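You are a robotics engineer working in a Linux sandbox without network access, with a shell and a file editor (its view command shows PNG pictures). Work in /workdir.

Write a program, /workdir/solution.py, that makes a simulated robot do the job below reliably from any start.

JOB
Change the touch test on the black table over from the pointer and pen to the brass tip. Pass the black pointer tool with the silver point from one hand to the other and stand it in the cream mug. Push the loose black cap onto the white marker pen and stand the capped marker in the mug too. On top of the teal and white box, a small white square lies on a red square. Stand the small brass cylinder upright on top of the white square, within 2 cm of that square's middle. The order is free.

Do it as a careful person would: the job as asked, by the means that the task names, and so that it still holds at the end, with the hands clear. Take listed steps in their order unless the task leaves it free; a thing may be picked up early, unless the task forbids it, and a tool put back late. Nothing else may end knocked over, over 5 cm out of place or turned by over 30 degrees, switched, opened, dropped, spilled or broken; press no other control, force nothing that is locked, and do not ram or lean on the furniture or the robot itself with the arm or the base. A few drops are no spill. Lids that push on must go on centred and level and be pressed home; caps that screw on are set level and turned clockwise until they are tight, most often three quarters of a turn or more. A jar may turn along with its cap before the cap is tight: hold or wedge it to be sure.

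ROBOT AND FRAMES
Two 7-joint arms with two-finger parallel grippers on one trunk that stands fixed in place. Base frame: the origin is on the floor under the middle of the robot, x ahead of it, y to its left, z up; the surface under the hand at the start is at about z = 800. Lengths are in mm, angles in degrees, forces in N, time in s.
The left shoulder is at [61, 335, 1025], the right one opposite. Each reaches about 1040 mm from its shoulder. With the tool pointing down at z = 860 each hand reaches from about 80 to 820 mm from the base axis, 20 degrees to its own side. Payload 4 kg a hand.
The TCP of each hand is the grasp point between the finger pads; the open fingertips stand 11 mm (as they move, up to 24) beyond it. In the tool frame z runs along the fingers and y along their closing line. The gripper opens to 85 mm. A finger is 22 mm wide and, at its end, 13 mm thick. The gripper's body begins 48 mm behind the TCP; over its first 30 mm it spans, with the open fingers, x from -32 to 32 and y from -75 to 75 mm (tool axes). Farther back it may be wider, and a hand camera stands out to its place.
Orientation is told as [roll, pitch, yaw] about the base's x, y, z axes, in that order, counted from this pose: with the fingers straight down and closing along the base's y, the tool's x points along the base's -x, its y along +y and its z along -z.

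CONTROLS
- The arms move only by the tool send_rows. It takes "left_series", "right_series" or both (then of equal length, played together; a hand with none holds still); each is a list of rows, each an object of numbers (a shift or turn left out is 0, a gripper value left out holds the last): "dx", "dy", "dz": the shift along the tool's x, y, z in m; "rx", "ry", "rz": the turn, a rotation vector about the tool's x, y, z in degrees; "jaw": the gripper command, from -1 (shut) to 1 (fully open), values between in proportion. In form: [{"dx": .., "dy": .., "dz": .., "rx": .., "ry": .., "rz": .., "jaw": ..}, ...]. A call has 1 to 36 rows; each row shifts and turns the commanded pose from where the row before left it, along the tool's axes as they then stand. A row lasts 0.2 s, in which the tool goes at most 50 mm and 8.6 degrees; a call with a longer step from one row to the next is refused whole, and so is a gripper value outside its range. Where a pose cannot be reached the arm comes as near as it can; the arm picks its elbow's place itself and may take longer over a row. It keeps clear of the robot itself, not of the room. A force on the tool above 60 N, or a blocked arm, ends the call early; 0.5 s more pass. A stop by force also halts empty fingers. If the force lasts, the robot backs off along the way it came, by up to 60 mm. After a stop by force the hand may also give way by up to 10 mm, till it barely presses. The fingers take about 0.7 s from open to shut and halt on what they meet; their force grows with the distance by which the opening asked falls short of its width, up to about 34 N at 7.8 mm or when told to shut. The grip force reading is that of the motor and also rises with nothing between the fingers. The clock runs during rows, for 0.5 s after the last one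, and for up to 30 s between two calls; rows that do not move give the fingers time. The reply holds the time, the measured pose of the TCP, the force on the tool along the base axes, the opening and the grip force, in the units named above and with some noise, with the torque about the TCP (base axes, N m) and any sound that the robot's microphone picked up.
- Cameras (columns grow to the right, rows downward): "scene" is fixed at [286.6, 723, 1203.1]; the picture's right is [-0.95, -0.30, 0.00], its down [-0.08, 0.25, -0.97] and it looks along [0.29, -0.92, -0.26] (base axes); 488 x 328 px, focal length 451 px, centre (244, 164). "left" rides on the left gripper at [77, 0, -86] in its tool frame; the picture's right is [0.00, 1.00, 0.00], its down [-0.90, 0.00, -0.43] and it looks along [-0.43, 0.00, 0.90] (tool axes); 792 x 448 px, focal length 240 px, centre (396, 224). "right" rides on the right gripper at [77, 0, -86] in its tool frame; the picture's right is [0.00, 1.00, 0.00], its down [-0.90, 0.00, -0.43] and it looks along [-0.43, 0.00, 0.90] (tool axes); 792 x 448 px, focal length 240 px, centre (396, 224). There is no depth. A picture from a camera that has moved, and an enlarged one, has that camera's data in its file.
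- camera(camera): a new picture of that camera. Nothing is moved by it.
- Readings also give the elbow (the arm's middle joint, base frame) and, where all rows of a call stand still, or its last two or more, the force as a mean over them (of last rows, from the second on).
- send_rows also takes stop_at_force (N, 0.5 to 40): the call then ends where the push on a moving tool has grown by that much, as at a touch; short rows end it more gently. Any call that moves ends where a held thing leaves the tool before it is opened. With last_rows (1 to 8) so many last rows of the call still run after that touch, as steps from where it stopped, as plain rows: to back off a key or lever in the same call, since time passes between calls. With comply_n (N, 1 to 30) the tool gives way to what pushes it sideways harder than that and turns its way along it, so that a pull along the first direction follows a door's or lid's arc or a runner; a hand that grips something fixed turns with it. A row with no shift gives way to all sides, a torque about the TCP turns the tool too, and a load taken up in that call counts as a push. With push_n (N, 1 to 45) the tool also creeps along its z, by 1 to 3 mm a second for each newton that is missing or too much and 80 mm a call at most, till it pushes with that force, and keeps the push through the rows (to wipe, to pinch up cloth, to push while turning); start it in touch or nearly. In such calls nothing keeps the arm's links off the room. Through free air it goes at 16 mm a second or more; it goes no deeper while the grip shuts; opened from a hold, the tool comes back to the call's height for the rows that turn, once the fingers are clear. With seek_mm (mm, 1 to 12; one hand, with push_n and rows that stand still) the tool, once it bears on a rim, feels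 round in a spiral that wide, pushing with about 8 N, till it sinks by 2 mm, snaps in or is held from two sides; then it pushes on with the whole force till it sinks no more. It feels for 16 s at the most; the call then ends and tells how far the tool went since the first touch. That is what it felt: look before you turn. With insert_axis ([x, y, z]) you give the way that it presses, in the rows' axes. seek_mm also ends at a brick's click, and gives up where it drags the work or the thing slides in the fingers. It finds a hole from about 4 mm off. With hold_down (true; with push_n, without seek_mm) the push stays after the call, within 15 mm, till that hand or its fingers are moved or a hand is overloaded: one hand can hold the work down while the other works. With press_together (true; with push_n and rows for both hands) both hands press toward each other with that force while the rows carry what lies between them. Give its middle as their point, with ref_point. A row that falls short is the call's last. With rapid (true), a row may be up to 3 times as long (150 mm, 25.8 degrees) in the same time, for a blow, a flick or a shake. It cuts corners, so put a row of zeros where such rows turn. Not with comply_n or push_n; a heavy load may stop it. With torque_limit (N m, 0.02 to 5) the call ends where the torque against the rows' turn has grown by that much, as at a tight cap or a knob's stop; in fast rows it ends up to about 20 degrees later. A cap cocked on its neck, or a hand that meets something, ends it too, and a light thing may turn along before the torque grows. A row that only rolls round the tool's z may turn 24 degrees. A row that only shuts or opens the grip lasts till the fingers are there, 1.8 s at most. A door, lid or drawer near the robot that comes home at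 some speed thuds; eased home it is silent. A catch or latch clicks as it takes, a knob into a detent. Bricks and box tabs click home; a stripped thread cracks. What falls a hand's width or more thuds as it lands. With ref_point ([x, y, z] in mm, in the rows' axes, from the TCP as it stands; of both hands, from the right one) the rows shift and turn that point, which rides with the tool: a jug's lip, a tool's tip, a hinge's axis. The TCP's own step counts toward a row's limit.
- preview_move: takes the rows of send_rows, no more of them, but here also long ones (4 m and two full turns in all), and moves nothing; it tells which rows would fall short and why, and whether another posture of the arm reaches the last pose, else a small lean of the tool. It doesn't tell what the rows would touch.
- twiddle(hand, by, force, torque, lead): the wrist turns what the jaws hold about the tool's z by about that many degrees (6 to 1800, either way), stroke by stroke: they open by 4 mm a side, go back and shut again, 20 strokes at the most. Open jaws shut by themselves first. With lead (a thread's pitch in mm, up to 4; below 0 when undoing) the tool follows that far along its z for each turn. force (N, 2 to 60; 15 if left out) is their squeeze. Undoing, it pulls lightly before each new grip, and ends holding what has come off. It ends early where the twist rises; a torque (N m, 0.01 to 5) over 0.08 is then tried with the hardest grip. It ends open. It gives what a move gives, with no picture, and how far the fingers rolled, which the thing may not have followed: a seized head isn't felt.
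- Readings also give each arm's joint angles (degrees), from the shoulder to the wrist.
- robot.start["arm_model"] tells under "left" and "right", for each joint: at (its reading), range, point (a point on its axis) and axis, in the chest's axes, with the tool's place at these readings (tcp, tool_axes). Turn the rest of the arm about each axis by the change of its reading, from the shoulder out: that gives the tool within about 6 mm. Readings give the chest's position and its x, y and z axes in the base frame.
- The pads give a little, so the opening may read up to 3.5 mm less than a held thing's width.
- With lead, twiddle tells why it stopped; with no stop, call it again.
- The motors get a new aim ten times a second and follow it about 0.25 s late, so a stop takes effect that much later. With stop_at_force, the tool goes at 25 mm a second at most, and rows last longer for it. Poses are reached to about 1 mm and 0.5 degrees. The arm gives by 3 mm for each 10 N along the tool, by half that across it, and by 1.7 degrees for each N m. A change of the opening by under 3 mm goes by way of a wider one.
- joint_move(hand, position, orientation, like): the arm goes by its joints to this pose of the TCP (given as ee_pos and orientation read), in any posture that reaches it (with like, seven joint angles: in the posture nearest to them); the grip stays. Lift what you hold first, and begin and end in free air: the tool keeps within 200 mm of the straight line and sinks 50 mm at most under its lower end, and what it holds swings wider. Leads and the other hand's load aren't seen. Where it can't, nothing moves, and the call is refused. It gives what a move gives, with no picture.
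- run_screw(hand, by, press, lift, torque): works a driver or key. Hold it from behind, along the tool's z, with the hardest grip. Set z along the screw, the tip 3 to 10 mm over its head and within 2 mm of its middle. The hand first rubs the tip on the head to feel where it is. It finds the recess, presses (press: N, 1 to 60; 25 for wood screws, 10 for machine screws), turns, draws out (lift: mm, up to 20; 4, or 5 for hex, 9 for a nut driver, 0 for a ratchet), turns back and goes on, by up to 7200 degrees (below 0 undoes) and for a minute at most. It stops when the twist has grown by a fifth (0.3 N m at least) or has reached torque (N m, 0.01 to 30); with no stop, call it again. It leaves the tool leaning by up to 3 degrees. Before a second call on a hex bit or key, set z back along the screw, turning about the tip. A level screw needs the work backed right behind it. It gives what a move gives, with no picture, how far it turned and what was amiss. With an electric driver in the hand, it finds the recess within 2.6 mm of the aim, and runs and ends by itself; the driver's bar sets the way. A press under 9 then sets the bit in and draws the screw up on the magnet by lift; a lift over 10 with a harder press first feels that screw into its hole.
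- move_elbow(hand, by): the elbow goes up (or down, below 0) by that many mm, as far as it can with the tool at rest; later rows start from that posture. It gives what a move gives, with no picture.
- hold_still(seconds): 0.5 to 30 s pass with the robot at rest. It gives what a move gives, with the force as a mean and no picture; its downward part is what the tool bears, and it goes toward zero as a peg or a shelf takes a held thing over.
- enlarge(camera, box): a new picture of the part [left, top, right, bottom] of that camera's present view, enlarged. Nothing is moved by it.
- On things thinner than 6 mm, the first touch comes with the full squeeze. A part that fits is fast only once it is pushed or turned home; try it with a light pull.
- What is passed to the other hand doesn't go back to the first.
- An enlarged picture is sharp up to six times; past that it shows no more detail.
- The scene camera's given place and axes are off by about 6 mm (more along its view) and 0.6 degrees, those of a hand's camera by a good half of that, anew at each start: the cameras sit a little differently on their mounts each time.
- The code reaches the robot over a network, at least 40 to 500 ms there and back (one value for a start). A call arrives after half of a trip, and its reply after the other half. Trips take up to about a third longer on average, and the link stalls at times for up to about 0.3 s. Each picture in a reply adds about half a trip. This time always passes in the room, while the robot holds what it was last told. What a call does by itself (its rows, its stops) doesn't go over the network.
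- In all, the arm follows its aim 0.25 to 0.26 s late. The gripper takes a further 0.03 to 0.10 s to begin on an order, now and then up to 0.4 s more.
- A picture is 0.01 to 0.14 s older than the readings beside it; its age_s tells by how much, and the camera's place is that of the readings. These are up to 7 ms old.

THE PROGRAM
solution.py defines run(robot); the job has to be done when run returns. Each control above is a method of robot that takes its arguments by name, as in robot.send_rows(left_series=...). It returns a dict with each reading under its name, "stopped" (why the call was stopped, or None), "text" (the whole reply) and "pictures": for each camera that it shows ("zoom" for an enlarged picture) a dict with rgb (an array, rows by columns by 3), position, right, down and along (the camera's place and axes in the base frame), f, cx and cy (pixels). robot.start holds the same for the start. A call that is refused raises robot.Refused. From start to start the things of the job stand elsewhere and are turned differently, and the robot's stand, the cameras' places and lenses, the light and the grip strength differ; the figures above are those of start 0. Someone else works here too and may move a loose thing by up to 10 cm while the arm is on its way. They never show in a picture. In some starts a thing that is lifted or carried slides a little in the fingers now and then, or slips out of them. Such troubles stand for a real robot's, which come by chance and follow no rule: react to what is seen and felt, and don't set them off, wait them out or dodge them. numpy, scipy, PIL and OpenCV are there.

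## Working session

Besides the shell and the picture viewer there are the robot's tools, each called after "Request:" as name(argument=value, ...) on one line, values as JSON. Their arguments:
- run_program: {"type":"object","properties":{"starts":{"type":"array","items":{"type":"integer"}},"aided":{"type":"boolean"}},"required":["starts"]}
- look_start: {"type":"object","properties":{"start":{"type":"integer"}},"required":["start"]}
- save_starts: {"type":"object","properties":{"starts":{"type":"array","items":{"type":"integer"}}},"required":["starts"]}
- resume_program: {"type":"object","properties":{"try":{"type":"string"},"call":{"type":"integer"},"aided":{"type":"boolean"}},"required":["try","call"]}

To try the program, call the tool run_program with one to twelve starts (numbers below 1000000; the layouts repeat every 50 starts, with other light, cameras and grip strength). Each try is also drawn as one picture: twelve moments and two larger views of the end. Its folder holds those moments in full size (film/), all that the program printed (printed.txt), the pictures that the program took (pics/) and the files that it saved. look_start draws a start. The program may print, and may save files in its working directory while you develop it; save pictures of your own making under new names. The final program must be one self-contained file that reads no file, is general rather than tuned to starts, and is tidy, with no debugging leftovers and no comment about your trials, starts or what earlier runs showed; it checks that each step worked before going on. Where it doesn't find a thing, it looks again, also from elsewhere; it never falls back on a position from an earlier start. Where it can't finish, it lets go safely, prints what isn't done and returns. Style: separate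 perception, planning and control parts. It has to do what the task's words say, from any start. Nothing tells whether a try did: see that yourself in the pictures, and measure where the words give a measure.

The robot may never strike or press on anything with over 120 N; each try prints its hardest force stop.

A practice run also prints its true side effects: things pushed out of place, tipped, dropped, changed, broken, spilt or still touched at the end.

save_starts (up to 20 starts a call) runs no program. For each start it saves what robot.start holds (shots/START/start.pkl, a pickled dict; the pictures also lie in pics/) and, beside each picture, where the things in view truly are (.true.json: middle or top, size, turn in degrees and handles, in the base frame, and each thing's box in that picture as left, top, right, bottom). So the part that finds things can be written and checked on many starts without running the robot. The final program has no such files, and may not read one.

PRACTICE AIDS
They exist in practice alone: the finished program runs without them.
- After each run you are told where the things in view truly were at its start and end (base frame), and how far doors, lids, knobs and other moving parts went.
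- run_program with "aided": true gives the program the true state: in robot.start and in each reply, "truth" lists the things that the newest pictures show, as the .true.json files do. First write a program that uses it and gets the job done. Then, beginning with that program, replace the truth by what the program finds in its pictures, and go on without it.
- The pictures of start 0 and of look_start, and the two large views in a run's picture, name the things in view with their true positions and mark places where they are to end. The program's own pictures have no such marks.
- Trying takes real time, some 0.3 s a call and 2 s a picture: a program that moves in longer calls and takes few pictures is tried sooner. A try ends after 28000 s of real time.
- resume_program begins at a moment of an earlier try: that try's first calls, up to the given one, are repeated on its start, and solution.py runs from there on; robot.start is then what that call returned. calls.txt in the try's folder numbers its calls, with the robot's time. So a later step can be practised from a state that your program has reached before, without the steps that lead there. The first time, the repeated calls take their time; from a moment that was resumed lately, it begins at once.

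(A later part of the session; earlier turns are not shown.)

```bash
cd /workdir && cat parts/32_plans.py parts/40_control.py
```

```text
# --- ways through free air -------------------------------------------------------------

HOME = {hand: tool_pose((465, 300 * SIDE[hand], 950), 15, -30 * SIDE[hand], -30 * SIDE[hand]) for hand in HANDS}
ASIDE = {hand: tool_pose((350, 470 * SIDE[hand], 1020), 15, 10 * SIDE[hand], 0) for hand in HANDS}


def glide(hand, waypoints, step=35.0, turn_step=8.0):
    """Closely spaced poses through the waypoints, along which lean and twist change evenly."""
    poses = [waypoints[0]]
    for ends in map(np.array, zip(waypoints, waypoints[1:])):
        state = np.column_stack([ends[:, :3, 3], swing(ends[:, :3, 2]), twist_of(hand, ends)])
        change = state[1] - state[0]
        turning = np.linalg.norm(change[3:6]) + abs(change[6])
        count = int(max(np.linalg.norm(change[:3]) / step, turning / turn_step)) + 1
        states = state[0] + np.linspace(0, 1, count + 1)[1:, None] * change
        poses.extend(make_pose(states[:, :3], rotation(states[:, 3:6]) @ rotation(states[:, 6:] * Z) @ WORKING_AXES))
    return np.array(poses)


def routes(hand, start, goal, spheres, solids):
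    """Lists of waypoints that lead clear from start to goal, the best first."""
    def raised(pose, z):
        return shifted(pose, max(z - pose[2, 3], 0) * Z)

    options = [[start, goal]]
    for z in (930, 990, 1050, 1110):
        up, over = raised(start, z), raised(goal, z)
        options += [[start, up, over, goal], [start, up, raised(HOME[hand], z), over, goal],
                    [start, up, make_pose(over[:3, 3], up[:3, :3]), over, goal],
                    [start, up, make_pose(up[:3, 3], over[:3, :3]), over, goal]]
    costs = []
    for waypoints in options:
        poses = glide(hand, waypoints, 15.0, 4.0)
        gaps = np.minimum(clearance(poses, spheres, solids, hand), table_gap(poses, spheres) + 5)
        gaps = gaps + max(1 - gaps[0], 0) * (distance_between(poses, start) < 40)
        awkward = np.minimum(strain(hand, poses, slack=1.08), 20).max()
        costs.append(len(poses) / 80 + crowding(gaps.min(), 30) + crowding(gaps, 40).mean() + awkward / 4)
    return [options[k] for k in np.argsort(costs) if np.isfinite(costs[k])]


# --- choosing where a hand goes --------------------------------------------------------

@dataclass
class Plan:
    """A hand pauses at hover and then works at tool; grip is that of a thing which it is to take."""
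    hand: str
    cost: float
    hover: np.ndarray
    tool: np.ndarray
    opening: float = None
    grip: np.ndarray = None
    partner: "Plan" = None


def best_first(costs, further, batch=200, most=6000):
    """(index, cost) in about rising order; the further, dearer cost is worked out batch by batch."""
    order = np.argsort(costs)[:min(np.isfinite(costs).sum(), most)]
    waiting = []
    for start in range(0, len(order), batch):
        indices = order[start:start + batch]
        waiting = sorted(waiting + [w for w in zip(costs[indices] + further(indices), indices) if np.isfinite(w[0])])
        while waiting and waiting[0][0] < costs[indices[-1]] + 0.4 * (1 + start / batch):
            yield waiting.pop(0)[::-1]
    yield from (w[::-1] for w in waiting)


def backed_off(tools, distance):
    """Tool poses drawn back halfway between their own axis and straight up."""
    return shifted(tools, distance * unit(Z - tools[..., :3, 2]))


def rolls_of(shape):
    return np.arange(0, 360, 90 if shape is POINTER else 15)


def grasps(shape, stations, slants, favourite, sides=(0, 180)):
    """Tool poses in a thing's frame with their costs.

    The pads meet the axis at a station, a depth behind the fingertips; the tool is slanted
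    against the axis, and its camera is toward the back end (side 0) or the front end (180).
    """
    station, slant, depth, side, roll = grid(stations, slants, (-2, 0, 2, 4, 6.5, 9, 12), sides, rolls_of(shape))
    overlap = depth * np.sin(np.radians(slant)) + 11 * np.abs(np.cos(np.radians(slant)))
    frames = (turn(Z, roll) @ make_pose(np.outer(station, Z)) @ turn(Y, slant) @ turn(Z, side)
              @ make_pose(np.outer(depth - fingertip(2 * shape.radius), Z)))
    costs = ((station - favourite[0]) / 25) ** 2 + ((slant - favourite[1]) / 45) ** 2 + (12 - depth) / 12
    firm = overlap > (1.5 if shape is POINTER else 3.5)
    return frames[firm], (costs + np.maximum(6.5 - overlap, 0) / 4)[firm]


def from_either_end(shape, choices):
    frames, costs = choices
    return np.concatenate([frames, shape.reversal @ frames]), np.tile(costs, 2)


END_SLANTS = (30, 40, 50, 60)
ANY_SLANTS = (20, 30, 40, 50, 60, 75, 90, 105, 120, 130, 140, 150, 160)
POINTER_FRONT = grasps(POINTER, (48, 56), ANY_SLANTS[2:-2], (56, 95))
POINTER_BUTT = grasps(POINTER, (12,), END_SLANTS, (12, 45))
MARKER_MIDDLE = grasps(MARKER, (30, 45, 58), (60, 75, 90, 105), (55, 85), sides=(180,))
CAP_END = grasps(CAP, (10,), (15, 25, 35, 45, 55), (10, 35))
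CAPPED_END = from_either_end(CAPPED, grasps(CAPPED, (16,), END_SLANTS, (16, 45)))
BRASS_END = from_either_end(BRASS, grasps(BRASS, (15,), END_SLANTS, (15, 42)))
ANYHOW = {POINTER: grasps(POINTER, (14, 28, 42, 56), ANY_SLANTS, (42, 90)),
          MARKER: grasps(MARKER, (20, 50, 80), ANY_SLANTS, (55, 90)),
          CAPPED: grasps(CAPPED, (40, 71, 102), ANY_SLANTS, (71, 90)),
          CAP: grasps(CAP, (12, 21, 30), ANY_SLANTS, (15, 75)),
          BRASS: grasps(BRASS, (12, 20, 28), ANY_SLANTS, (20, 90))}
REGRASP_COST = 2.5


def pick_plans(scene, hand, now, shape, choices):
    """Ways to pick up a resting thing. Closing askew, the fingers turn and roll a lying thing into line."""
    pose, width = scene.poses[shape], 2 * shape.radius
    frames, costs = choices
    askew = abs(pose[2, 2]) < 0.5
    usable = np.flatnonzero(table_gap(pose @ frames, hand_spheres(width)) > 1.5)
    index, skew, roll, spare = grid(usable, np.arange(-45, 46, 15) if askew else (0,),
                                    (-15, 0, 15) if askew and shape is POINTER else (0,), (14, 26, 56))
    frames, openings = frames[index.astype(int)], width + spare
    tools = turned_about(pose @ turn(Z, roll) @ frames, along(pose @ frames, fingertip(width) - 8), np.outer(skew, Z))
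    hovers = backed_off(tools, 70)
    costs = (costs[index.astype(int)] + (skew / 30) ** 2 + 0.4 * (spare < 20) + 0.2 * (spare > 30)
             + 12 * tools[:, 2, 1] ** 2 + distance_between(hovers, now) / 1500
             + np.maximum(strain(hand, tools), strain(hand, hovers)))
    beside = openings / 2 * np.cos(np.radians(skew)) - 11 * np.abs(np.sin(np.radians(skew))) - shape.radius
    costs += crowding(beside - 3, 4.0)
    solids, itself = scene.solids(without=shape), thing_solids(shape, pose, margin=1.0)

    def further(indices):
        extra = np.zeros(len(indices))
        for opening in np.unique(openings[indices]):
            group = openings[indices] == opening
            way = np.stack([backed_off(tools[indices[group]], distance) for distance in (0, 20, 45, 70)])
            spheres = hand_spheres(opening)
            extra[group] = (crowding(clearance(way, spheres, solids, hand).min(0))
                            + crowding(clearance(way[:2], spheres, itself).min(0), 3.0)
                            + crowding(table_gap(way[0], spheres) - 1.5, 2.0) / 3)
        return extra

    for k, cost in best_first(costs, further):
        yield Plan(hand, cost, hovers[k], tools[k], openings[k], inverse(frames[k]))


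def put_plans(scene, hand, now, load, goals, costs, rise):
    """Ways to lower a held thing by rise to one of the goal poses and to draw the hand back."""
    width = 2 * load.shape.radius
    loaded, opened = hand_spheres(width, load), hand_spheres(width + 16)
    tools = goals @ inverse(load.grip)
    short = np.maximum(-table_gap(tools, hand_spheres(width)), 0)
    tools = shifted(tools, np.outer(short, Z))
    hovers = shifted(tools, rise * Z)
    costs = (costs + np.maximum(strain(hand, tools), strain(hand, hovers)) + distance_between(hovers, now) / 500
             + np.where(short < 15, short / 3, np.inf))
    solids = scene.solids()

    def further(indices):
        down = np.stack([shifted(tools[indices], z * Z) for z in np.linspace(10, rise, 2 + int(rise / 30))])
        back = np.stack([backed_off(tools[indices], distance) for distance in (0, 60)])
        return (crowding(clearance(down, loaded, solids, hand).min(0), 10.0)
                + crowding(clearance(back, opened, solids, hand).min(0)))

    for k, cost in best_first(costs, further, batch=120):
        yield Plan(hand, cost, hovers[k], tools[k], width + 16)


def upright_goals(load, feet, leans):
    """Poses that stand a held thing on its free end at each foot with its lean, at all yaws."""
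    shape, front_down = load.shape, load.grip[2, 2] > 0
    index, yaw = grid(range(len(feet)), np.arange(0, 360, 10))
    index = index.astype(int)
    goals = make_pose(feet[index], rotation(leans[index])) @ turn(Z, yaw) @ standing(shape.length).pose
    return (goals if front_down else goals @ shape.reversal), index


def fit_to_stand(hand, shape, choices, foot):
    """The grasps, each with the least strain of standing the thing at foot added to its cost."""
    frames, costs = choices
    goals = make_pose(foot) @ turn(Z, np.arange(0, 360, 15)) @ standing(shape.length).pose
    upended = np.where(frames[:, 2:3, 2:3] > 0, frames, shape.reversal @ frames)
    camera_low = upended[:, 2, 0] > 0
    return frames, costs + strain(hand, goals @ upended[:, None]).min(1) + 0.7 * camera_low


def square_goals(scene, load):
    goals, index = upright_goals(load, scene.poses[WHITE_SQUARE][None, :3, 3], np.zeros((1, 3)))
    return goals, np.zeros(len(index))


def mug_goals(scene, load, avoided=()):
    """Poses in the mug that lean toward its wall, away from the spots where the thing was stopped."""
    side, offset, lean = grid(np.arange(0, 360, 30), (4, 10, 16, 22), (0, 4, 8))
    feet = along(scene.poses[MUG], MUG_DEPTH) + heading(side) * offset[:, None]
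    costs = (8 - lean) / 20 + sum(2 * (np.linalg.norm((feet - spot)[:, :2], axis=1) < 12) for spot in avoided)
    fits = offset + MUG_DEPTH * np.tan(np.radians(lean)) + load.shape.radius < MUG_BORE - 4
    goals, index = upright_goals(load, feet[fits], (np.cross(Z, heading(side)) * lean[:, None])[fits])
    return goals, costs[fits][index]


def room_round(scene, points):
    """How far it is from points on the table to whatever stands there."""
    column = np.array([(0, 0, 15, 0), (0, 0, 60, 0)], float)
    return clearance(make_pose(points), column, scene.solids(), far=200.0)


def table_goals(scene, taker, load, choices):
    """Poses on free parts of the table from which a hand can take the thing up again in a chosen way."""
    shape, (frames, prices) = load.shape, choices
    x, y, yaw = grid((440, 500, 560, 620, 680), np.arange(-300, 121, 60), np.arange(0, 360, 15))
    places = make_pose(np.column_stack([x, y, np.full(len(x), TABLE_Z)])) @ turn(Z, yaw)
    room = 2 * crowding(room_round(scene, places[:, :3, 3]) - shape.length / 2, 70)
    goals, costs = [], []
    for rest in shape.rests:
        tools = shifted(rest.pose, TABLE_Z * Z) @ frames
        level = (table_gap(tools, hand_spheres(2 * shape.radius)) > 1.5) & (np.abs(tools[:, 2, 1]) < 0.1)
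        few = np.flatnonzero(level)[np.argsort(prices[level])[:12]]
        again = np.min(strain(taker, (places @ rest.pose)[:, None] @ frames[few]) + prices[few], 1, initial=5.0)
        for roll, pitch in itertools.product(rolls_of(shape), (0, -18, 18)) if rest.period else [(0, 0)]:
            on_one_end = turned_about(rest.pose, along(rest.pose, shape.length * (pitch < 0)), -pitch * Y)
            goals.append(places @ on_one_end @ turn(Z, roll))
            costs.append(again + room + abs(pitch) / 6)
    return np.concatenate(goals), np.concatenate(costs)


def meeting_tools(scene, holder):
    """Tool poses low over a free part of the table between the arms, with their costs."""
    x, y = grid((420, 470, 520), np.arange(-150, 101, 50))
    spots = np.column_stack([x, y, np.full(len(x), TABLE_Z)])
    prices = np.abs(x - 470) / 300 + np.abs(y) / 200 + 2 * np.maximum(1 - room_round(scene, spots) / 130, 0)
    spot, height, tilt, azimuth, twist = grid(np.argsort(prices)[:2], (110, 170), np.arange(15, 91, 15),
                                              np.arange(-120, 121, 20), np.arange(-135, 136, 15))
    spot = spot.astype(int)
    tools = tool_pose(spots[spot] + np.outer(height, Z), tilt, azimuth, twist)
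    costs = strain(holder, tools) + (height - 110) / 150 + 3 * np.maximum(tools[:, 2, 1] ** 2 - 0.5, 0)
    best = np.argsort(costs)[:2500]
    return tools[best], costs[best]


def meeting_plans(scene, holder, load, choices, backs, opening, brought=None):
    """Ways for the other hand, open that wide or bringing a load, to meet a held thing in the air.

    The choices are its tool poses in the thing's frame, and backs the shifts from them to its hover.
    """
    partner, (frames, prices) = OTHER[holder], choices
    width, spheres = 2 * load.shape.radius, hand_spheres(opening)
    near, off = load.grip @ frames, load.grip @ shifted(frames, backs)
    in_the_way = hand_solids(np.eye(4), width + 16) + hand_solids(make_pose(-30 * Z), width + 16)
    prices = prices + crowding(clearance(np.stack([near, (near + off) / 2, off]), spheres, in_the_way).min(0))
    kept = np.argsort(prices)[:min(np.isfinite(prices).sum(), 32)]

    tools, own = meeting_tools(scene, holder)
    meets = tools[:, None] @ near[kept]
    apart = (along(tools, -WRIST_TO_TCP)[:, None, 1] - along(meets, -WRIST_TO_TCP)[..., 1]) * SIDE[holder]
    costs = (own[:, None] + prices[kept] + strain(partner, meets) + crowding(apart - 150, 280)).ravel()
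    solids = scene.solids()

    def poses_of(indices):
        tool, choice = tools[indices // len(kept)], kept[indices % len(kept)]
        return tool, tool @ near[choice], tool @ off[choice]

    def further(indices):
        tool, meet, hover = poses_of(indices)
        extra = strain(partner, hover) / 2 + strain(holder, tool @ make_pose(-70 * Z)) / 2
        for hand, poses, body in ((holder, tool, hand_spheres(width, load)), (partner, meet, spheres),
                                  (partner, hover, hand_spheres(opening, brought))):
            extra += crowding(np.minimum(clearance(poses, body, solids, hand), table_gap(poses, body)) - 10, 30)
        return extra

    for k, cost in best_first(costs, further, batch=120):
        tool, meet, hover = poses_of(k)
        yield Plan(holder, cost, tool, tool, partner=Plan(partner, cost, hover, meet, opening, inverse(meet) @ tool @ load.grip))


def handover_plans(scene, giver, load):
    frames, costs = fit_to_stand(OTHER[giver], POINTER, POINTER_BUTT, along(scene.poses[MUG], MUG_DEPTH))
    return meeting_plans(scene, giver, load, (frames, costs), -60 * frames[:, :3, 2], 2 * POINTER.radius + 22)


CAP_STANDOFF = 38.0


def seated(roll):
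    """The cap's pose on the marker."""
    return make_pose(CAPPED.length * Z) @ turn(Z, roll) @ turn(X, 180)


def peek_shift(tools, axis):
    """From where the cap is home to beside the nib, so that the cap hand's camera sees the marker past the cap."""
    return CAP_STANDOFF * axis - 35 * unit(tools[..., :3, 0] - (tools[..., :3, 0] @ axis)[..., None] * axis)


def capping_plans(scene, holder, marker, cap):
    frames = seated(rolls_of(CAP)) @ inverse(cap.grip)
    in_line = np.abs((marker.grip @ frames)[:, 1, 1])    # crossed hands see each other's load from the side
    return meeting_plans(scene, holder, marker, (frames, 3 * in_line ** 2), peek_shift(frames, Z), 2 * CAP.radius, cap)


def look_plans(hand, now, point, spheres, solids, screens, facing=None, used=(), steepest=80):
    """Poses from which the hand's camera sees a point past the screens.

    It should look along facing (either way), if that is given, and not from an eye used before.
    """
    tilt, azimuth, twist, distance = grid(np.arange(5, steepest, 12.5), np.arange(-180, 180, 20),
                                          np.arange(-90, 91, 30), (220, 300, 400))
    tools = tool_pose(np.zeros(3), tilt, azimuth, twist)
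    eyes = point - distance[:, None] * tools[:, :3, 2]
    tools = shifted(tools, eyes - tools[:, :3, :3] @ CAMERA_PLACE)
    costs = (strain(hand, tools) + distance / 300 + distance_between(tools, now) / 700
             + crowding(table_gap(tools, spheres) - 30, 40))
    if facing is not None:
        costs += 3 * (1 - np.abs(tools[:, :3, 2] @ facing))
    for eye in used:
        costs += 3 * np.maximum(1 - angle_between(eyes - point, eye - point) / 50, 0)

    def further(indices):
        sight = np.array([(*(CAMERA_PLACE + reach * Z), 8.0) for reach in np.arange(40, 380, 12)])
        hidden = [clearance(tools[k][None], sight[sight[:, 2] - CAMERA_PLACE[2] < distance[k] - 50], screens)[0] < 0
                  for k in indices]
        return crowding(clearance(tools[indices], spheres, solids, hand, 60.0) - 15, 40) + 3.0 * np.array(hidden)

    for k, cost in best_first(costs, further, batch=80):
        yield Plan(hand, cost, tools[k], tools[k])


# ======================================================================================
# Control
# ======================================================================================

class Trouble(Exception):
    """A step did not go as planned."""


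def rows_along(poses):
    steps = inverse(poses[:-1]) @ poses[1:]
    values = np.hstack([steps[:, :3, 3] / 1000, Rotation.from_matrix(steps[:, :3, :3]).as_rotvec(degrees=True)])
    return [dict(zip(("dx", "dy", "dz", "rx", "ry", "rz"), row)) for row in values.tolist()]


def jaw_for(opening):
    return float(np.clip(2 * opening / FULL_OPENING - 1, -1, 1))


class Arms:
    """The two arms: their latest readings and the poses that they were last told to go to."""

    MOST_ROWS = 36
    STILL = {"dx": 0.0}

    def __init__(self, robot):
        self.robot, self.reply = robot, robot.start
        self.aims = {hand: self.tool(hand) for hand in HANDS}
        self.sounds = ""

    def tool(self, hand):
        turned = Rotation.from_euler("xyz", self.reply[f"{hand}_orientation"], degrees=True).as_matrix()
        return make_pose(self.reply[f"{hand}_ee_pos"], turned @ READING_AXES)

    def opening(self, hand):
        return float(self.reply[f"{hand}_gripper_width"])

    def force(self, hand):
        return np.array(self.reply.get(f"{hand}_mean force", self.reply[f"{hand}_ft_force"]), float)

    def elbow(self, hand):
        return np.array(self.reply[f"{hand}_elbow"], float)

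    def send(self, paths, opening=None, pause=1, **options):
        """Take one or both hands through poses and pause for some rows; returns why they stopped early, or None."""
        series = {hand: rows_along(np.array([self.aims[hand], *path])) for hand, path in paths.items()}
        if opening is not None:
            for rows in series.values():
                rows[0]["jaw"] = jaw_for(opening)
        length = max(map(len, series.values())) + pause
        for start in range(0, length, self.MOST_ROWS):
            part = {f"{hand}_series": (rows + [self.STILL] * length)[:length][start:start + self.MOST_ROWS]
                    for hand, rows in series.items()}
            self.reply = self.robot.send_rows(**part, **options)
            self.sounds += "".join(line for line in self.reply["text"].splitlines() if line.startswith("heard"))
            if self.reply["stopped"]:
                break
        for hand, path in paths.items():
            arrived = not self.reply["stopped"] and distance_between(self.tool(hand), path[-1]) < 15
            self.aims[hand] = path[-1] if arrived else self.tool(hand)
        return self.reply["stopped"]

    def path(self, hand, waypoints, step=35.0):
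        return glide(hand, [self.aims[hand], *waypoints], step)[1:]

    def can_follow(self, hand, waypoints):
        poses = glide(hand, [self.aims[hand], *waypoints], 60.0, 15.0)
        poses = poses[np.unique(np.linspace(0, len(poses) - 1, self.MOST_ROWS + 1).round().astype(int))]
        try:
            return "fall short" not in self.robot.preview_move(**{f"{hand}_series": rows_along(poses)})["text"]
        except self.robot.Refused:
            return False

    def move(self, hand, waypoints, opening=None, step=15.0):
        stopped = self.send({hand: self.path(hand, waypoints, step)}, opening)
        if stopped or distance_between(self.tool(hand), waypoints[-1]) > 25:
            raise Trouble(f"the {hand} hand did not get through: {stopped or 'it fell short'}")

    def settle(self, hand, goal):
        """Take out what is left between the hand and its goal."""
        for _ in range(2):
            if distance_between(self.tool(hand), goal, lever=40.0) > 1.5:
                self.aims[hand] = self.tool(hand)
                self.move(hand, [goal])

    def feel(self, hand, goal, force, gently=0.0):
        """Go slowly and straight to a goal, most slowly for the last mm; returns whether something was met."""
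        way = goal[:3, 3] - self.aims[hand][:3, 3]
        almost = shifted(goal, -unit(way) * min(gently, np.linalg.norm(way)))
        path = [*self.path(hand, [almost], 5.0), *glide(hand, [almost, goal], 1.6)[1:]]
        return bool(self.send({hand: path}, stop_at_force=force))

    def nudge(self, hand, by):
        self.send({hand: [shifted(self.aims[hand], by)]}, pause=3)

    def set_opening(self, hand, opening):
        self.send({hand: [self.aims[hand]]}, opening)

    def wait(self):
        self.reply = self.robot.hold_still(seconds=0.8)


class Eyes:
    """The two hand cameras."""

    def __init__(self, arms):
        self.arms = arms
        self.mount_errors = {hand: np.eye(4) for hand in HANDS}

    def view(self, hand, picture):
        view = View(picture, hand, {h: (self.arms.tool(h), self.arms.opening(h)) for h in HANDS})
        view.correct(self.mount_errors[hand])
        return view

    def wide(self, hand):
        return self.view(hand, self.arms.robot.camera(camera=hand)["pictures"][hand])

    def close(self, wide, points, margin=15.0):
        """An enlarged view round these points, as a list that is empty if the wide view does not hold them."""
        size = np.array(wide.rgb.shape[1::-1])
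        pixels = wide.project(points)
        pixels = pixels[np.all((pixels > 0) & (pixels < size), -1)]
        if len(pixels) < 0.4 * len(points):
            return []
        needed = np.ptp(pixels, axis=0) + 2 * margin / wide.pixel_size(points.mean(0))
        extent = size * np.clip(np.max(needed / size), 1 / 5, 1)
        corner = np.clip((pixels.min(0) + pixels.max(0) - extent) / 2, 0, size - extent)
        box = np.concatenate([corner, corner + extent]).round().astype(int).tolist()
        return [self.view(wide.hand, self.arms.robot.enlarge(camera=wide.hand, box=box)["pictures"]["zoom"])]
```

```bash
cd /workdir && cat parts/50_skills.py
```

```text
# --- skills: moving about, keeping track of things, picking, putting and meeting ------

WORK_AREA = (280, 1020, -480, 300)
WHOLE_TABLE = (220, 1100, -800, 420)
BOX_AREA = (500, 900, 50, 450)
SURVEY = [{"left": tool_pose((400, 170, 1040), 0, 0, -90), "right": tool_pose((400, -200, 1040), 0, 0, 90)},
          {"left": tool_pose((420, 110, 1020), 20, -20, 0), "right": tool_pose((420, -220, 1020), 20, 10, 0)},
          {"left": tool_pose((600, 40, 1020), 35, -25, -10), "right": tool_pose((620, -230, 1020), 35, 10, 0)}]
LEAST_SCORE = {POINTER: 0.28, MARKER: 0.28, CAPPED: 0.28, CAP: 0.38, BRASS: 0.32, MUG: 0.36,
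               BOX: 0.45, RED_SQUARE: 0.26, WHITE_SQUARE: 0.28}
EXPECTED_BONUS = 0.08
LEAST_HELD_SCORE = 0.12
LOOSE_THINGS = (MUG, MARKER, CAPPED, POINTER, BRASS, CAP)


def outline_points(shape, pose):
    return np.vstack([apply(pose, shape.points), along(pose, shape.length)])


def spots_over(area, counts):
    """Middles of the cells into which an area of the table is cut."""
    x, y = grid(*[np.linspace(low, high, 2 * count + 1)[1::2] for low, high, count in zip(area[::2], area[1::2], counts)])
    return np.column_stack([x, y, np.full(len(x), TABLE_Z)])


class Skills:
    """Steps that join perception, planning and control; each raises Trouble if it does not work."""

    def __init__(self, robot):
        self.arms = Arms(robot)
        self.eyes = Eyes(self.arms)
        self.scene = Scene()
        self.placed = set()
        self.first_hand = {}

    # Moving about

    def body(self, hand, opening=None):
        return hand_spheres(max(self.arms.opening(hand), opening or 0.0), self.scene.loads.get(hand))

    def arm_solids(self, hand):
        return arm_solids(hand, self.arms.tool(hand), self.arms.opening(hand), self.scene.loads.get(hand),
                          self.arms.elbow(hand))

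    def route(self, hand, goal, others, onward=(), opening=None):
        """Waypoints that lead past the other solids to a goal from which the hand can go onward, or None."""
        ways = routes(hand, self.arms.tool(hand), goal, self.body(hand, opening), self.scene.solids() + others)
        return next((way[1:] for way in ways[:3] if self.arms.can_follow(hand, [*way[1:], *onward])), None)

    def follow(self, hand, waypoints, opening=None):
        loaded = hand in self.scene.loads
        self.arms.move(hand, waypoints, None if loaded else opening, step=30.0 if loaded else 45.0)
        self.check_holds()

    def travel(self, hand, goal, onward=(), opening=None):
        """Take a hand to a goal; returns whether there was a way."""
        waypoints = self.route(hand, goal, self.arm_solids(OTHER[hand]), onward, opening)
        if waypoints:
            self.follow(hand, waypoints, opening)
        return bool(waypoints)

    def go_home(self, hand, home=HOME):
        for rise in (0, 60, 120, 0, 60):
            goal = shifted(home[hand], rise * Z)
            if distance_between(self.arms.tool(hand), goal) < 30 or self.travel(hand, goal):
                return
            self.arms.feel(hand, backed_off(self.arms.tool(hand), 35), 10.0)
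        raise Trouble(f"the {hand} hand finds no way back")

    def room_for(self, plan, tool):
        """The gap between a hand at work on a plan and the other arm with its hand at tool."""
        other = OTHER[plan.hand]
        solids = arm_solids(other, tool, self.arms.opening(other), self.scene.loads.get(other))
        return clearance(np.array([plan.hover, plan.tool]), self.body(plan.hand, plan.opening), solids, plan.hand, 100.0).min()

    def make_way(self, plan):
        other = OTHER[plan.hand]
        self.go_home(other, HOME if self.room_for(plan, HOME[other]) > 70 else ASIDE)

    def first_that(self, works, plans, most=8):
        """The first plan for which works is true; plans much like one that has failed are passed over."""
        failed = []
        for plan in plans:
            if all(other.hand != plan.hand or distance_between(other.tool, plan.tool) > 25 for other in failed):
                if works(plan):
                    return plan
                failed.append(plan)
                if len(failed) == most:
                    break
        raise Trouble("no way was found to get there")

    def approach(self, plan):
        """Take a hand to a plan's hover, with the other hand out of its way; returns whether there was a way."""
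        hand, opening = plan.hand, None if plan.hand in self.scene.loads else plan.opening
        if self.room_for(plan, self.arms.tool(OTHER[hand])) > 25 and self.travel(hand, plan.hover, [plan.tool], opening):
            return True
        self.make_way(plan)
        return self.travel(hand, plan.hover, [plan.tool], opening)

    def back_off(self, hand, distance=60.0):
        self.arms.move(hand, [backed_off(self.arms.tool(hand), distance)], step=20.0)

    def note_losses(self):
        """Forget loads that are no longer between the fingers; returns their shapes."""
        lost = []
        for hand, load in list(self.scene.loads.items()):
            if self.arms.opening(hand) < 2 * load.shape.radius - 5.5 or "left the tool" in str(self.arms.reply.get("stopped")):
                self.arms.wait()
            if self.arms.opening(hand) < 3:
                del self.scene.loads[hand]
                self.scene.last_seen[load.shape] = np.append(self.arms.tool(hand)[:2, 3], TABLE_Z)
                lost.append(load.shape)
        return lost

    def check_holds(self):
        for shape in self.note_losses():
            raise Trouble(f"the {shape.name} slipped out of the fingers")

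    def grips(self, hand, shape):
        return -4.5 < self.arms.opening(hand) - 2 * shape.radius < 4

    # Keeping track of things

    def survey(self):
        """Views of the whole table, with which the cameras are calibrated."""
        views = [self.eyes.view(hand, self.arms.robot.start["pictures"][hand]) for hand in HANDS]
        for poses in SURVEY:
            if self.arms.send({hand: self.arms.path(hand, [poses[hand]], 45.0) for hand in HANDS}):
                break
            views += [self.eyes.wide(hand) for hand in HANDS]
        self.eyes.mount_errors = calibrate(views)
        return views

    def is_explained(self, shape, fit, views):
        """Whether something else that is known accounts for a find."""
        middle = shape.middle(fit[0])
        for other, pose in self.scene.poses.items():
            if other is not shape and any(solid.distance(middle) < 0 for solid in self.scene.solids_of(other)):
                if other in self.placed or other not in LOOSE_THINGS:
                    return True
                if fit_resting(other, pose, views, 3.0, 1.0)[1] - LEAST_SCORE[other] > fit[1] - LEAST_SCORE[shape] - 0.1:
                    return True
        return False

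    def candidates(self, shape, views, area):
        """Fits (pose, score) of a thing on whatever it may rest on."""
        poses = self.scene.poses
        if shape is BOX:
            return [(pose @ turn(Z, 180 * (pose[0, 0] < 0)), score) for pose, score in search(BOX, views, area, count=3)]
        if shape is WHITE_SQUARE:
            red, score = best_fit(search(RED_SQUARE, views, area, poses[BOX][2, 3], 3))
            return search(shape, views, around(red[:3, 3], 12), red[2, 3], 2) if score > LEAST_SCORE[RED_SQUARE] else []
        found = search(shape, views, area)
        for support, reach in ((BOX, (-111, 111, -165, 165)), (WHITE_SQUARE, (-15, 15, -15, 15))):
            if shape in self.scene.last_seen and support in poses:
                found += search(shape, views, np.repeat(poses[support][:2, 3], 2) + reach, poses[support][2, 3], 2)
        return [fit for fit in found if fit[1] >= LEAST_SCORE[shape] and not self.is_explained(shape, fit, views)]

    def recognise(self, shape, views, area):
        """Look for a resting thing where it was and within an area; returns whether it was found."""
        scene = self.scene
        found = self.candidates(shape, views, area)
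        if shape in scene.poses:
            pose, score = fit_resting(shape, scene.poses[shape], views)
            found.append((pose, score + EXPECTED_BONUS))
        pose, score = best_fit(found)
        if score < LEAST_SCORE[shape]:
            return False
        moved = shape not in scene.poses or distance_between(pose, scene.poses[shape]) > 10
        scene.poses[shape] = fit_resting(shape, pose, views, reach=1.5, finest=0.3)[0]
        scene.last_seen.pop(shape, None)
        if shape is MUG and moved:
            scene.handle = handle_bearing(scene.poses[MUG], views)
        return True

    def look(self, hand, shape, pose):
        wide = self.eyes.wide(hand)
        return [wide] + self.eyes.close(wide, outline_points(shape, pose))

    def watch(self, hand, point, keep_from=(), **wishes):
        """Take a hand to where its camera sees a point."""
        screens = self.scene.solids() + list(keep_from)
        solids = screens + self.arm_solids(OTHER[hand])
        opening = None if hand in self.scene.loads else FULL_OPENING
        plans = look_plans(hand, self.arms.tool(hand), point, self.body(hand, opening), solids,
                           screens if keep_from else solids, **wishes)
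        self.first_that(lambda plan: self.travel(hand, plan.tool, opening=opening), plans)

    def peer_at(self, point, **wishes):
        """Have the best placed hand look at a point, with the other one out of the way; returns that hand."""
        hand = min(HANDS, key=lambda h: np.linalg.norm(point - SHOULDER[h]) + 400 * (h in self.scene.loads))
        self.go_home(OTHER[hand])
        self.watch(hand, point, **wishes)
        return hand

    def find(self, shape):
        """Look for a thing whose place is not known: round where it was last, then all over the table."""
        if shape in self.scene.poses:
            return
        area = BOX_AREA if shape in (BOX, WHITE_SQUARE) else WORK_AREA
        rounds = [(spots_over(area, (2, 2)), area), (spots_over(WHOLE_TABLE, (2, 3)), WHOLE_TABLE)]
        if shape in self.scene.last_seen:
            last = self.scene.last_seen[shape]
            rounds = [([last], around(last, 200)), ([last], area)] + rounds
        views = []
        for points, region in rounds:
            for point in points:
                try:
                    hand = self.peer_at(point + 30 * Z, used=[view.eye for view in views], steepest=60)
                except Trouble:
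                    self.check_holds()
                    continue
                views.append(self.eyes.wide(hand))
            if views and self.recognise(shape, views, region):
                return
        raise Trouble(f"the {shape.name} was not found")

    def confirm(self, shape, views):
        """Make sure that a thing is where these views show it, and follow neighbours that have been moved."""
        scene = self.scene
        middle = shape.middle(scene.poses[shape])
        if not self.recognise(shape, views, around(middle, 40 if shape is WHITE_SQUARE else 120)):
            scene.forget(shape)
            raise Trouble(f"the {shape.name} is no longer where it was")
        for other in LOOSE_THINGS:
            if other is shape or other in self.placed or other not in scene.poses:
                continue
            pose = scene.poses[other]
            if np.linalg.norm(other.middle(pose) - middle) < 260 and views_of(other, pose, views):
                if fit_resting(other, pose, views, 3.0, 1.0)[1] + EXPECTED_BONUS < LEAST_SCORE[other]:
                    self.recognise(other, views, around(other.middle(pose), 120))

    def measure_grip(self, hand, wides):
        """Measure how a thing sits in a hand, from enlargements of both cameras' views."""
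        load = self.scene.loads[hand]
        points = outline_points(load.shape, self.arms.tool(hand) @ load.grip)
        views = [view for wide in wides for view in self.eyes.close(wide, points)]
        grip, score = fit_held(load.shape, load.grip, views, hand) if views else (load.grip, 0.0)
        if score > LEAST_HELD_SCORE:
            load.grip = grip

    # Picking and putting

    def pick(self, shape, planner):
        """Pick a thing up by the first of planner()'s plans that can be carried out; returns the hand."""
        def approach_alone(plan):
            self.set_aside(plan.hand)
            self.make_way(plan)
            return self.approach(plan)

        for _ in range(4):
            self.find(shape)
            plan, expected = self.first_that(approach_alone, planner()), self.scene.poses[shape]
            self.confirm(shape, self.look(plan.hand, shape, expected))
            if distance_between(self.scene.poses[shape], expected) < 12:
                break
        else:
            raise Trouble(f"the {shape.name} does not stay in one place")
        hand, goal = plan.hand, self.scene.poses[shape] @ inverse(expected) @ plan.tool
        self.arms.move(hand, [backed_off(goal, 45)])
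        self.arms.settle(hand, backed_off(goal, 45))
        if self.arms.feel(hand, goal, 5.0) and distance_between(self.arms.tool(hand), goal) > 4:
            self.back_off(hand)
            raise Trouble(f"the fingers met something on their way to the {shape.name}")
        self.arms.settle(hand, goal)
        self.close_on(shape, plan)
        self.arms.move(hand, [shifted(goal, 10 * Z), backed_off(shifted(goal, 10 * Z), 40)])
        self.check_holds()
        return hand

    def close_on(self, shape, plan):
        """Shut the fingers on a resting thing, and feel and see whether they hold it as planned."""
        hand, poses = plan.hand, self.scene.poses
        self.arms.set_opening(hand, 0.0)
        self.first_hand.setdefault(shape, hand)
        expected = poses[shape] = self.arms.tool(hand) @ plan.grip
        self.recognise(shape, [self.eyes.wide(hand)], around(shape.middle(expected), 120))
        shift = shape.middle(poses[shape]) - shape.middle(expected)
        if not self.grips(hand, shape) or np.linalg.norm(shift) > 14 or abs(poses[shape][:3, 2] @ expected[:3, 2]) < 0.95:
            self.arms.set_opening(hand, plan.opening)
            self.back_off(hand)
            raise Trouble(f"the fingers did not close properly on the {shape.name}")
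        del poses[shape]
        self.scene.loads[hand] = Load(shape, shifted(plan.grip, shift @ self.arms.tool(hand)[:3, :3] * (1, 0, 1)))

    def lower(self, plan):
        """Lower a load until it touches; returns how far above its planned place it stopped."""
        self.arms.settle(plan.hand, plan.hover)
        self.arms.feel(plan.hand, shifted(plan.tool, -12 * Z), 3.0, gently=20.0)
        self.check_holds()
        return self.arms.tool(plan.hand)[2, 3] - plan.tool[2, 3]

    def let_go(self, plan):
        """Open the fingers a little and draw them back; the thing is taken to stay as it was held."""
        hand = plan.hand
        load = self.scene.loads.pop(hand)
        self.scene.poses[load.shape] = self.arms.tool(hand) @ load.grip
        self.arms.set_opening(hand, plan.opening)
        self.back_off(hand)

    def lay_down(self, hand, taker, choices):
        """Lay a held thing on a free part of the table, where the taker can pick it up in one of the chosen ways."""
        load = self.scene.loads[hand]
        goals, costs = table_goals(self.scene, taker, load, choices)
        plan = self.first_that(self.approach, put_plans(self.scene, hand, self.arms.tool(hand), load, goals, costs, 35))
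        self.lower(plan)
        self.let_go(plan)
        self.scene.forget(load.shape)
        self.recognise(load.shape, [self.eyes.wide(hand)], around(self.scene.last_seen[load.shape], 80))

    def set_aside(self, hand):
        if hand in self.scene.loads:
            self.lay_down(hand, hand, ANYHOW[self.scene.loads[hand].shape])

    def ways_to_take(self, shape, hands, wanted, helpers=()):
        """Plans to pick a thing up as wanted, or in any way in order to lay it down for a new grasp."""
        def plans(takers, choices, extra=0.0):
            for hand in takers:
                frames, costs = choices(hand)
                costs = costs + REGRASP_COST * (hand in self.scene.loads)
                yield pick_plans(self.scene, hand, self.arms.tool(hand), shape, (frames, costs + extra))

        direct = heapq.merge(*plans(hands, wanted), key=lambda plan: plan.cost)
        for plan in direct:
            if plan.cost > REGRASP_COST + 0.5:
                fetching = plans([*hands, *helpers], lambda _: ANYHOW[shape], REGRASP_COST)
                yield from heapq.merge([plan], direct, *fetching, key=lambda plan: plan.cost)
                return
            yield plan
        yield from heapq.merge(*plans([*hands, *helpers], lambda _: ANYHOW[shape], REGRASP_COST), key=lambda plan: plan.cost)

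    def take(self, shape, hands, wanted, usable, helpers=()):
        """Have one of these hands hold a thing in a usable way, laying it down for a new grasp if need be.

        wanted(hand) gives the grasps that suit what comes next; helpers may fetch what is out of reach.
        """
        for _ in range(3):
            hand = self.scene.holder(shape) or self.pick(shape, lambda: self.ways_to_take(shape, hands, wanted, helpers))
            if hand in hands and usable(hand, self.scene.loads[hand]):
                return hand
            hands = [hand] if hand in hands else hands
            self.lay_down(hand, hands[0], wanted(hands[0]))
        raise Trouble(f"no usable grasp of the {shape.name} was found")

    def bring_over(self, hand, target, planner):
        """Carry a load to its hover over a target and have the other hand check both; returns the plan."""
        watcher, load = OTHER[hand], self.scene.loads[hand]
        self.find(target)
        plan, watched_at = self.first_that(self.approach, planner()), None
        for _ in range(4):
            if watched_at is None or distance_between(self.arms.tool(watcher), watched_at) > 10:
                busy = [solid for tool in (plan.hover, plan.tool) for solid in arm_solids(hand, tool, plan.opening)]
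                self.watch(watcher, load.shape.middle(plan.hover @ load.grip), busy, facing=plan.tool[:3, 1])
                watched_at = self.arms.tool(watcher)
            wides = [self.eyes.wide(h) for h in HANDS]
            self.measure_grip(hand, wides)
            points = outline_points(target, self.scene.poses[target])
            self.confirm(target, [view for wide in wides for view in self.eyes.close(wide, points, 120.0)] or wides)
            before = self.arms.tool(hand)
            plan = self.first_that(self.approach, planner())
            if distance_between(plan.hover, before) < 30:
                return plan
        raise Trouble(f"the hand does not come to rest over the {target.name}")

    # Working with both hands

    def meet(self, plans):
        """Bring both hands to their hovers; returns the plan of the hand that is to come closer."""
        def approach_both(plan):
            holder, partner, load = plan.hand, plan.partner, self.scene.loads[plan.hand]
            if clearance(plan.tool[None], self.body(holder), self.arm_solids(partner.hand), holder)[0] < 10:
                self.go_home(partner.hand)
            first = self.route(holder, plan.tool, self.arm_solids(partner.hand), [plan.tool @ make_pose(-70 * Z)])
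            waiting = arm_solids(holder, plan.tool, self.arms.opening(holder), load)
            if not (first and self.route(partner.hand, partner.hover, waiting, [partner.tool], partner.opening)):
                return False
            self.follow(holder, first)
            return self.travel(partner.hand, partner.hover, [partner.tool], partner.opening)

        return self.first_that(approach_both, plans).partner

    def held_pose(self, hand):
        return self.arms.tool(hand) @ self.scene.loads[hand].grip

    def hand_on(self, giver, load):
        """Open the giver's fingers, draw them back and make sure that the other hand has the load."""
        del self.scene.loads[giver]
        self.scene.loads[OTHER[giver]] = load
        self.arms.set_opening(giver, 2 * load.shape.radius + 18)
        self.arms.move(giver, [self.arms.tool(giver) @ make_pose(-70 * Z)])
        self.check_holds()

    def take_over_pointer(self, giver):
        """Close the other hand on the held pointer; returns its load."""
        receiver = OTHER[giver]
        plan = self.meet(handover_plans(self.scene, giver, self.scene.loads[giver]))
        expected = plan.tool @ plan.grip
        self.measure_grip(giver, [self.eyes.wide(hand) for hand in HANDS])
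        change = self.held_pose(giver) @ inverse(expected)
        hover, goal = change @ plan.hover, change @ plan.tool
        holding = hand_solids(self.arms.tool(giver), self.arms.opening(giver))
        if clearance(np.array([hover, goal]), hand_spheres(plan.opening), holding).min() < 0:
            raise Trouble("the pointer has slid too far to be taken as planned")
        self.arms.move(receiver, [hover])
        self.arms.settle(receiver, hover)
        if not self.arms.feel(receiver, goal, 4.0):
            self.arms.settle(receiver, goal)
            self.arms.set_opening(receiver, 0.0)
        if not (self.grips(giver, POINTER) and self.grips(receiver, POINTER)):
            self.arms.set_opening(receiver, plan.opening)
            self.arms.move(receiver, [hover])
            raise Trouble(f"the {receiver} hand did not get hold of the pointer")
        return Load(POINTER, inverse(self.arms.tool(receiver)) @ self.held_pose(giver))

    def aim_cap(self, marker_hand):
        """Line the cap up in front of the nib; returns the cap hand's pose with the cap home."""
        cap_hand, loads = OTHER[marker_hand], self.scene.loads
        self.meet(capping_plans(self.scene, marker_hand, loads[marker_hand], loads[cap_hand]))
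        for _ in range(4):
            wides = [self.eyes.wide(hand) for hand in HANDS]
            for hand in HANDS:
                self.measure_grip(hand, wides)
            marker, now = self.held_pose(marker_hand), self.arms.tool(cap_hand)
            seats = marker @ seated(np.arange(0, 360, 0.5)) @ inverse(loads[cap_hand].grip)
            seat = seats[np.argmin(distance_between(seats, now, lever=1000.0))]
            peek, hover = shifted(seat, peek_shift(seat, marker[:3, 2])), shifted(seat, CAP_STANDOFF * marker[:3, 2])
            holding = hand_solids(self.arms.tool(marker_hand), self.arms.opening(marker_hand))
            if clearance(np.array([peek, hover, seat]), hand_spheres(2 * CAP.radius), holding).min() < 0:
                raise Trouble("marker or cap has slid too far for the hands to come together")
            steady = distance_between(peek, now) < 12
            self.arms.move(cap_hand, [peek, hover] if steady else [shifted(now, 25 * marker[:3, 2]), peek])
            self.check_holds()
            if steady:
                self.arms.settle(cap_hand, hover)
                return seat
        raise Trouble("the cap could not be lined up with the marker")

    def press_cap(self, marker_hand):
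        """Push the cap home and try it with a light pull; returns the cap hand's load."""
        cap_hand, arms = OTHER[marker_hand], self.arms
        seat, axis = self.aim_cap(marker_hand), self.held_pose(marker_hand)[:3, 2]
        arms.nudge(cap_hand, np.zeros(3))
        unloaded = arms.force(cap_hand) - arms.force(marker_hand)

        def push():
            return (arms.force(cap_hand) - arms.force(marker_hand) - unloaded) @ axis / 2

        def gap():
            return (arms.tool(cap_hand) - seat)[:3, 3] @ axis

        arms.sounds = ""
        arms.feel(cap_hand, shifted(seat, 3 * axis), 9.0)
        fast = False
        if gap() < 18:
            for _ in range(20):
                if push() > 30 or gap() < -16 or "snap" in arms.sounds:
                    break
                arms.nudge(cap_hand, -2.0 * axis)
                self.check_holds()
            trial = 3.0 if "snap" in arms.sounds else 8.0
            for _ in range(14):
                arms.nudge(cap_hand, axis * max(push() / 3, 2.0))
                fast = push() < -trial
                if fast:
                    break
        if not fast:
            arms.move(cap_hand, [shifted(seat, CAP_STANDOFF * axis)], step=10.0)
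            raise Trouble("the cap did not go on")
        arms.nudge(cap_hand, -3.0 * axis)
        self.check_holds()
        return Load(CAPPED, self.scene.loads[cap_hand].grip @ inverse(seated(0.0)))
```

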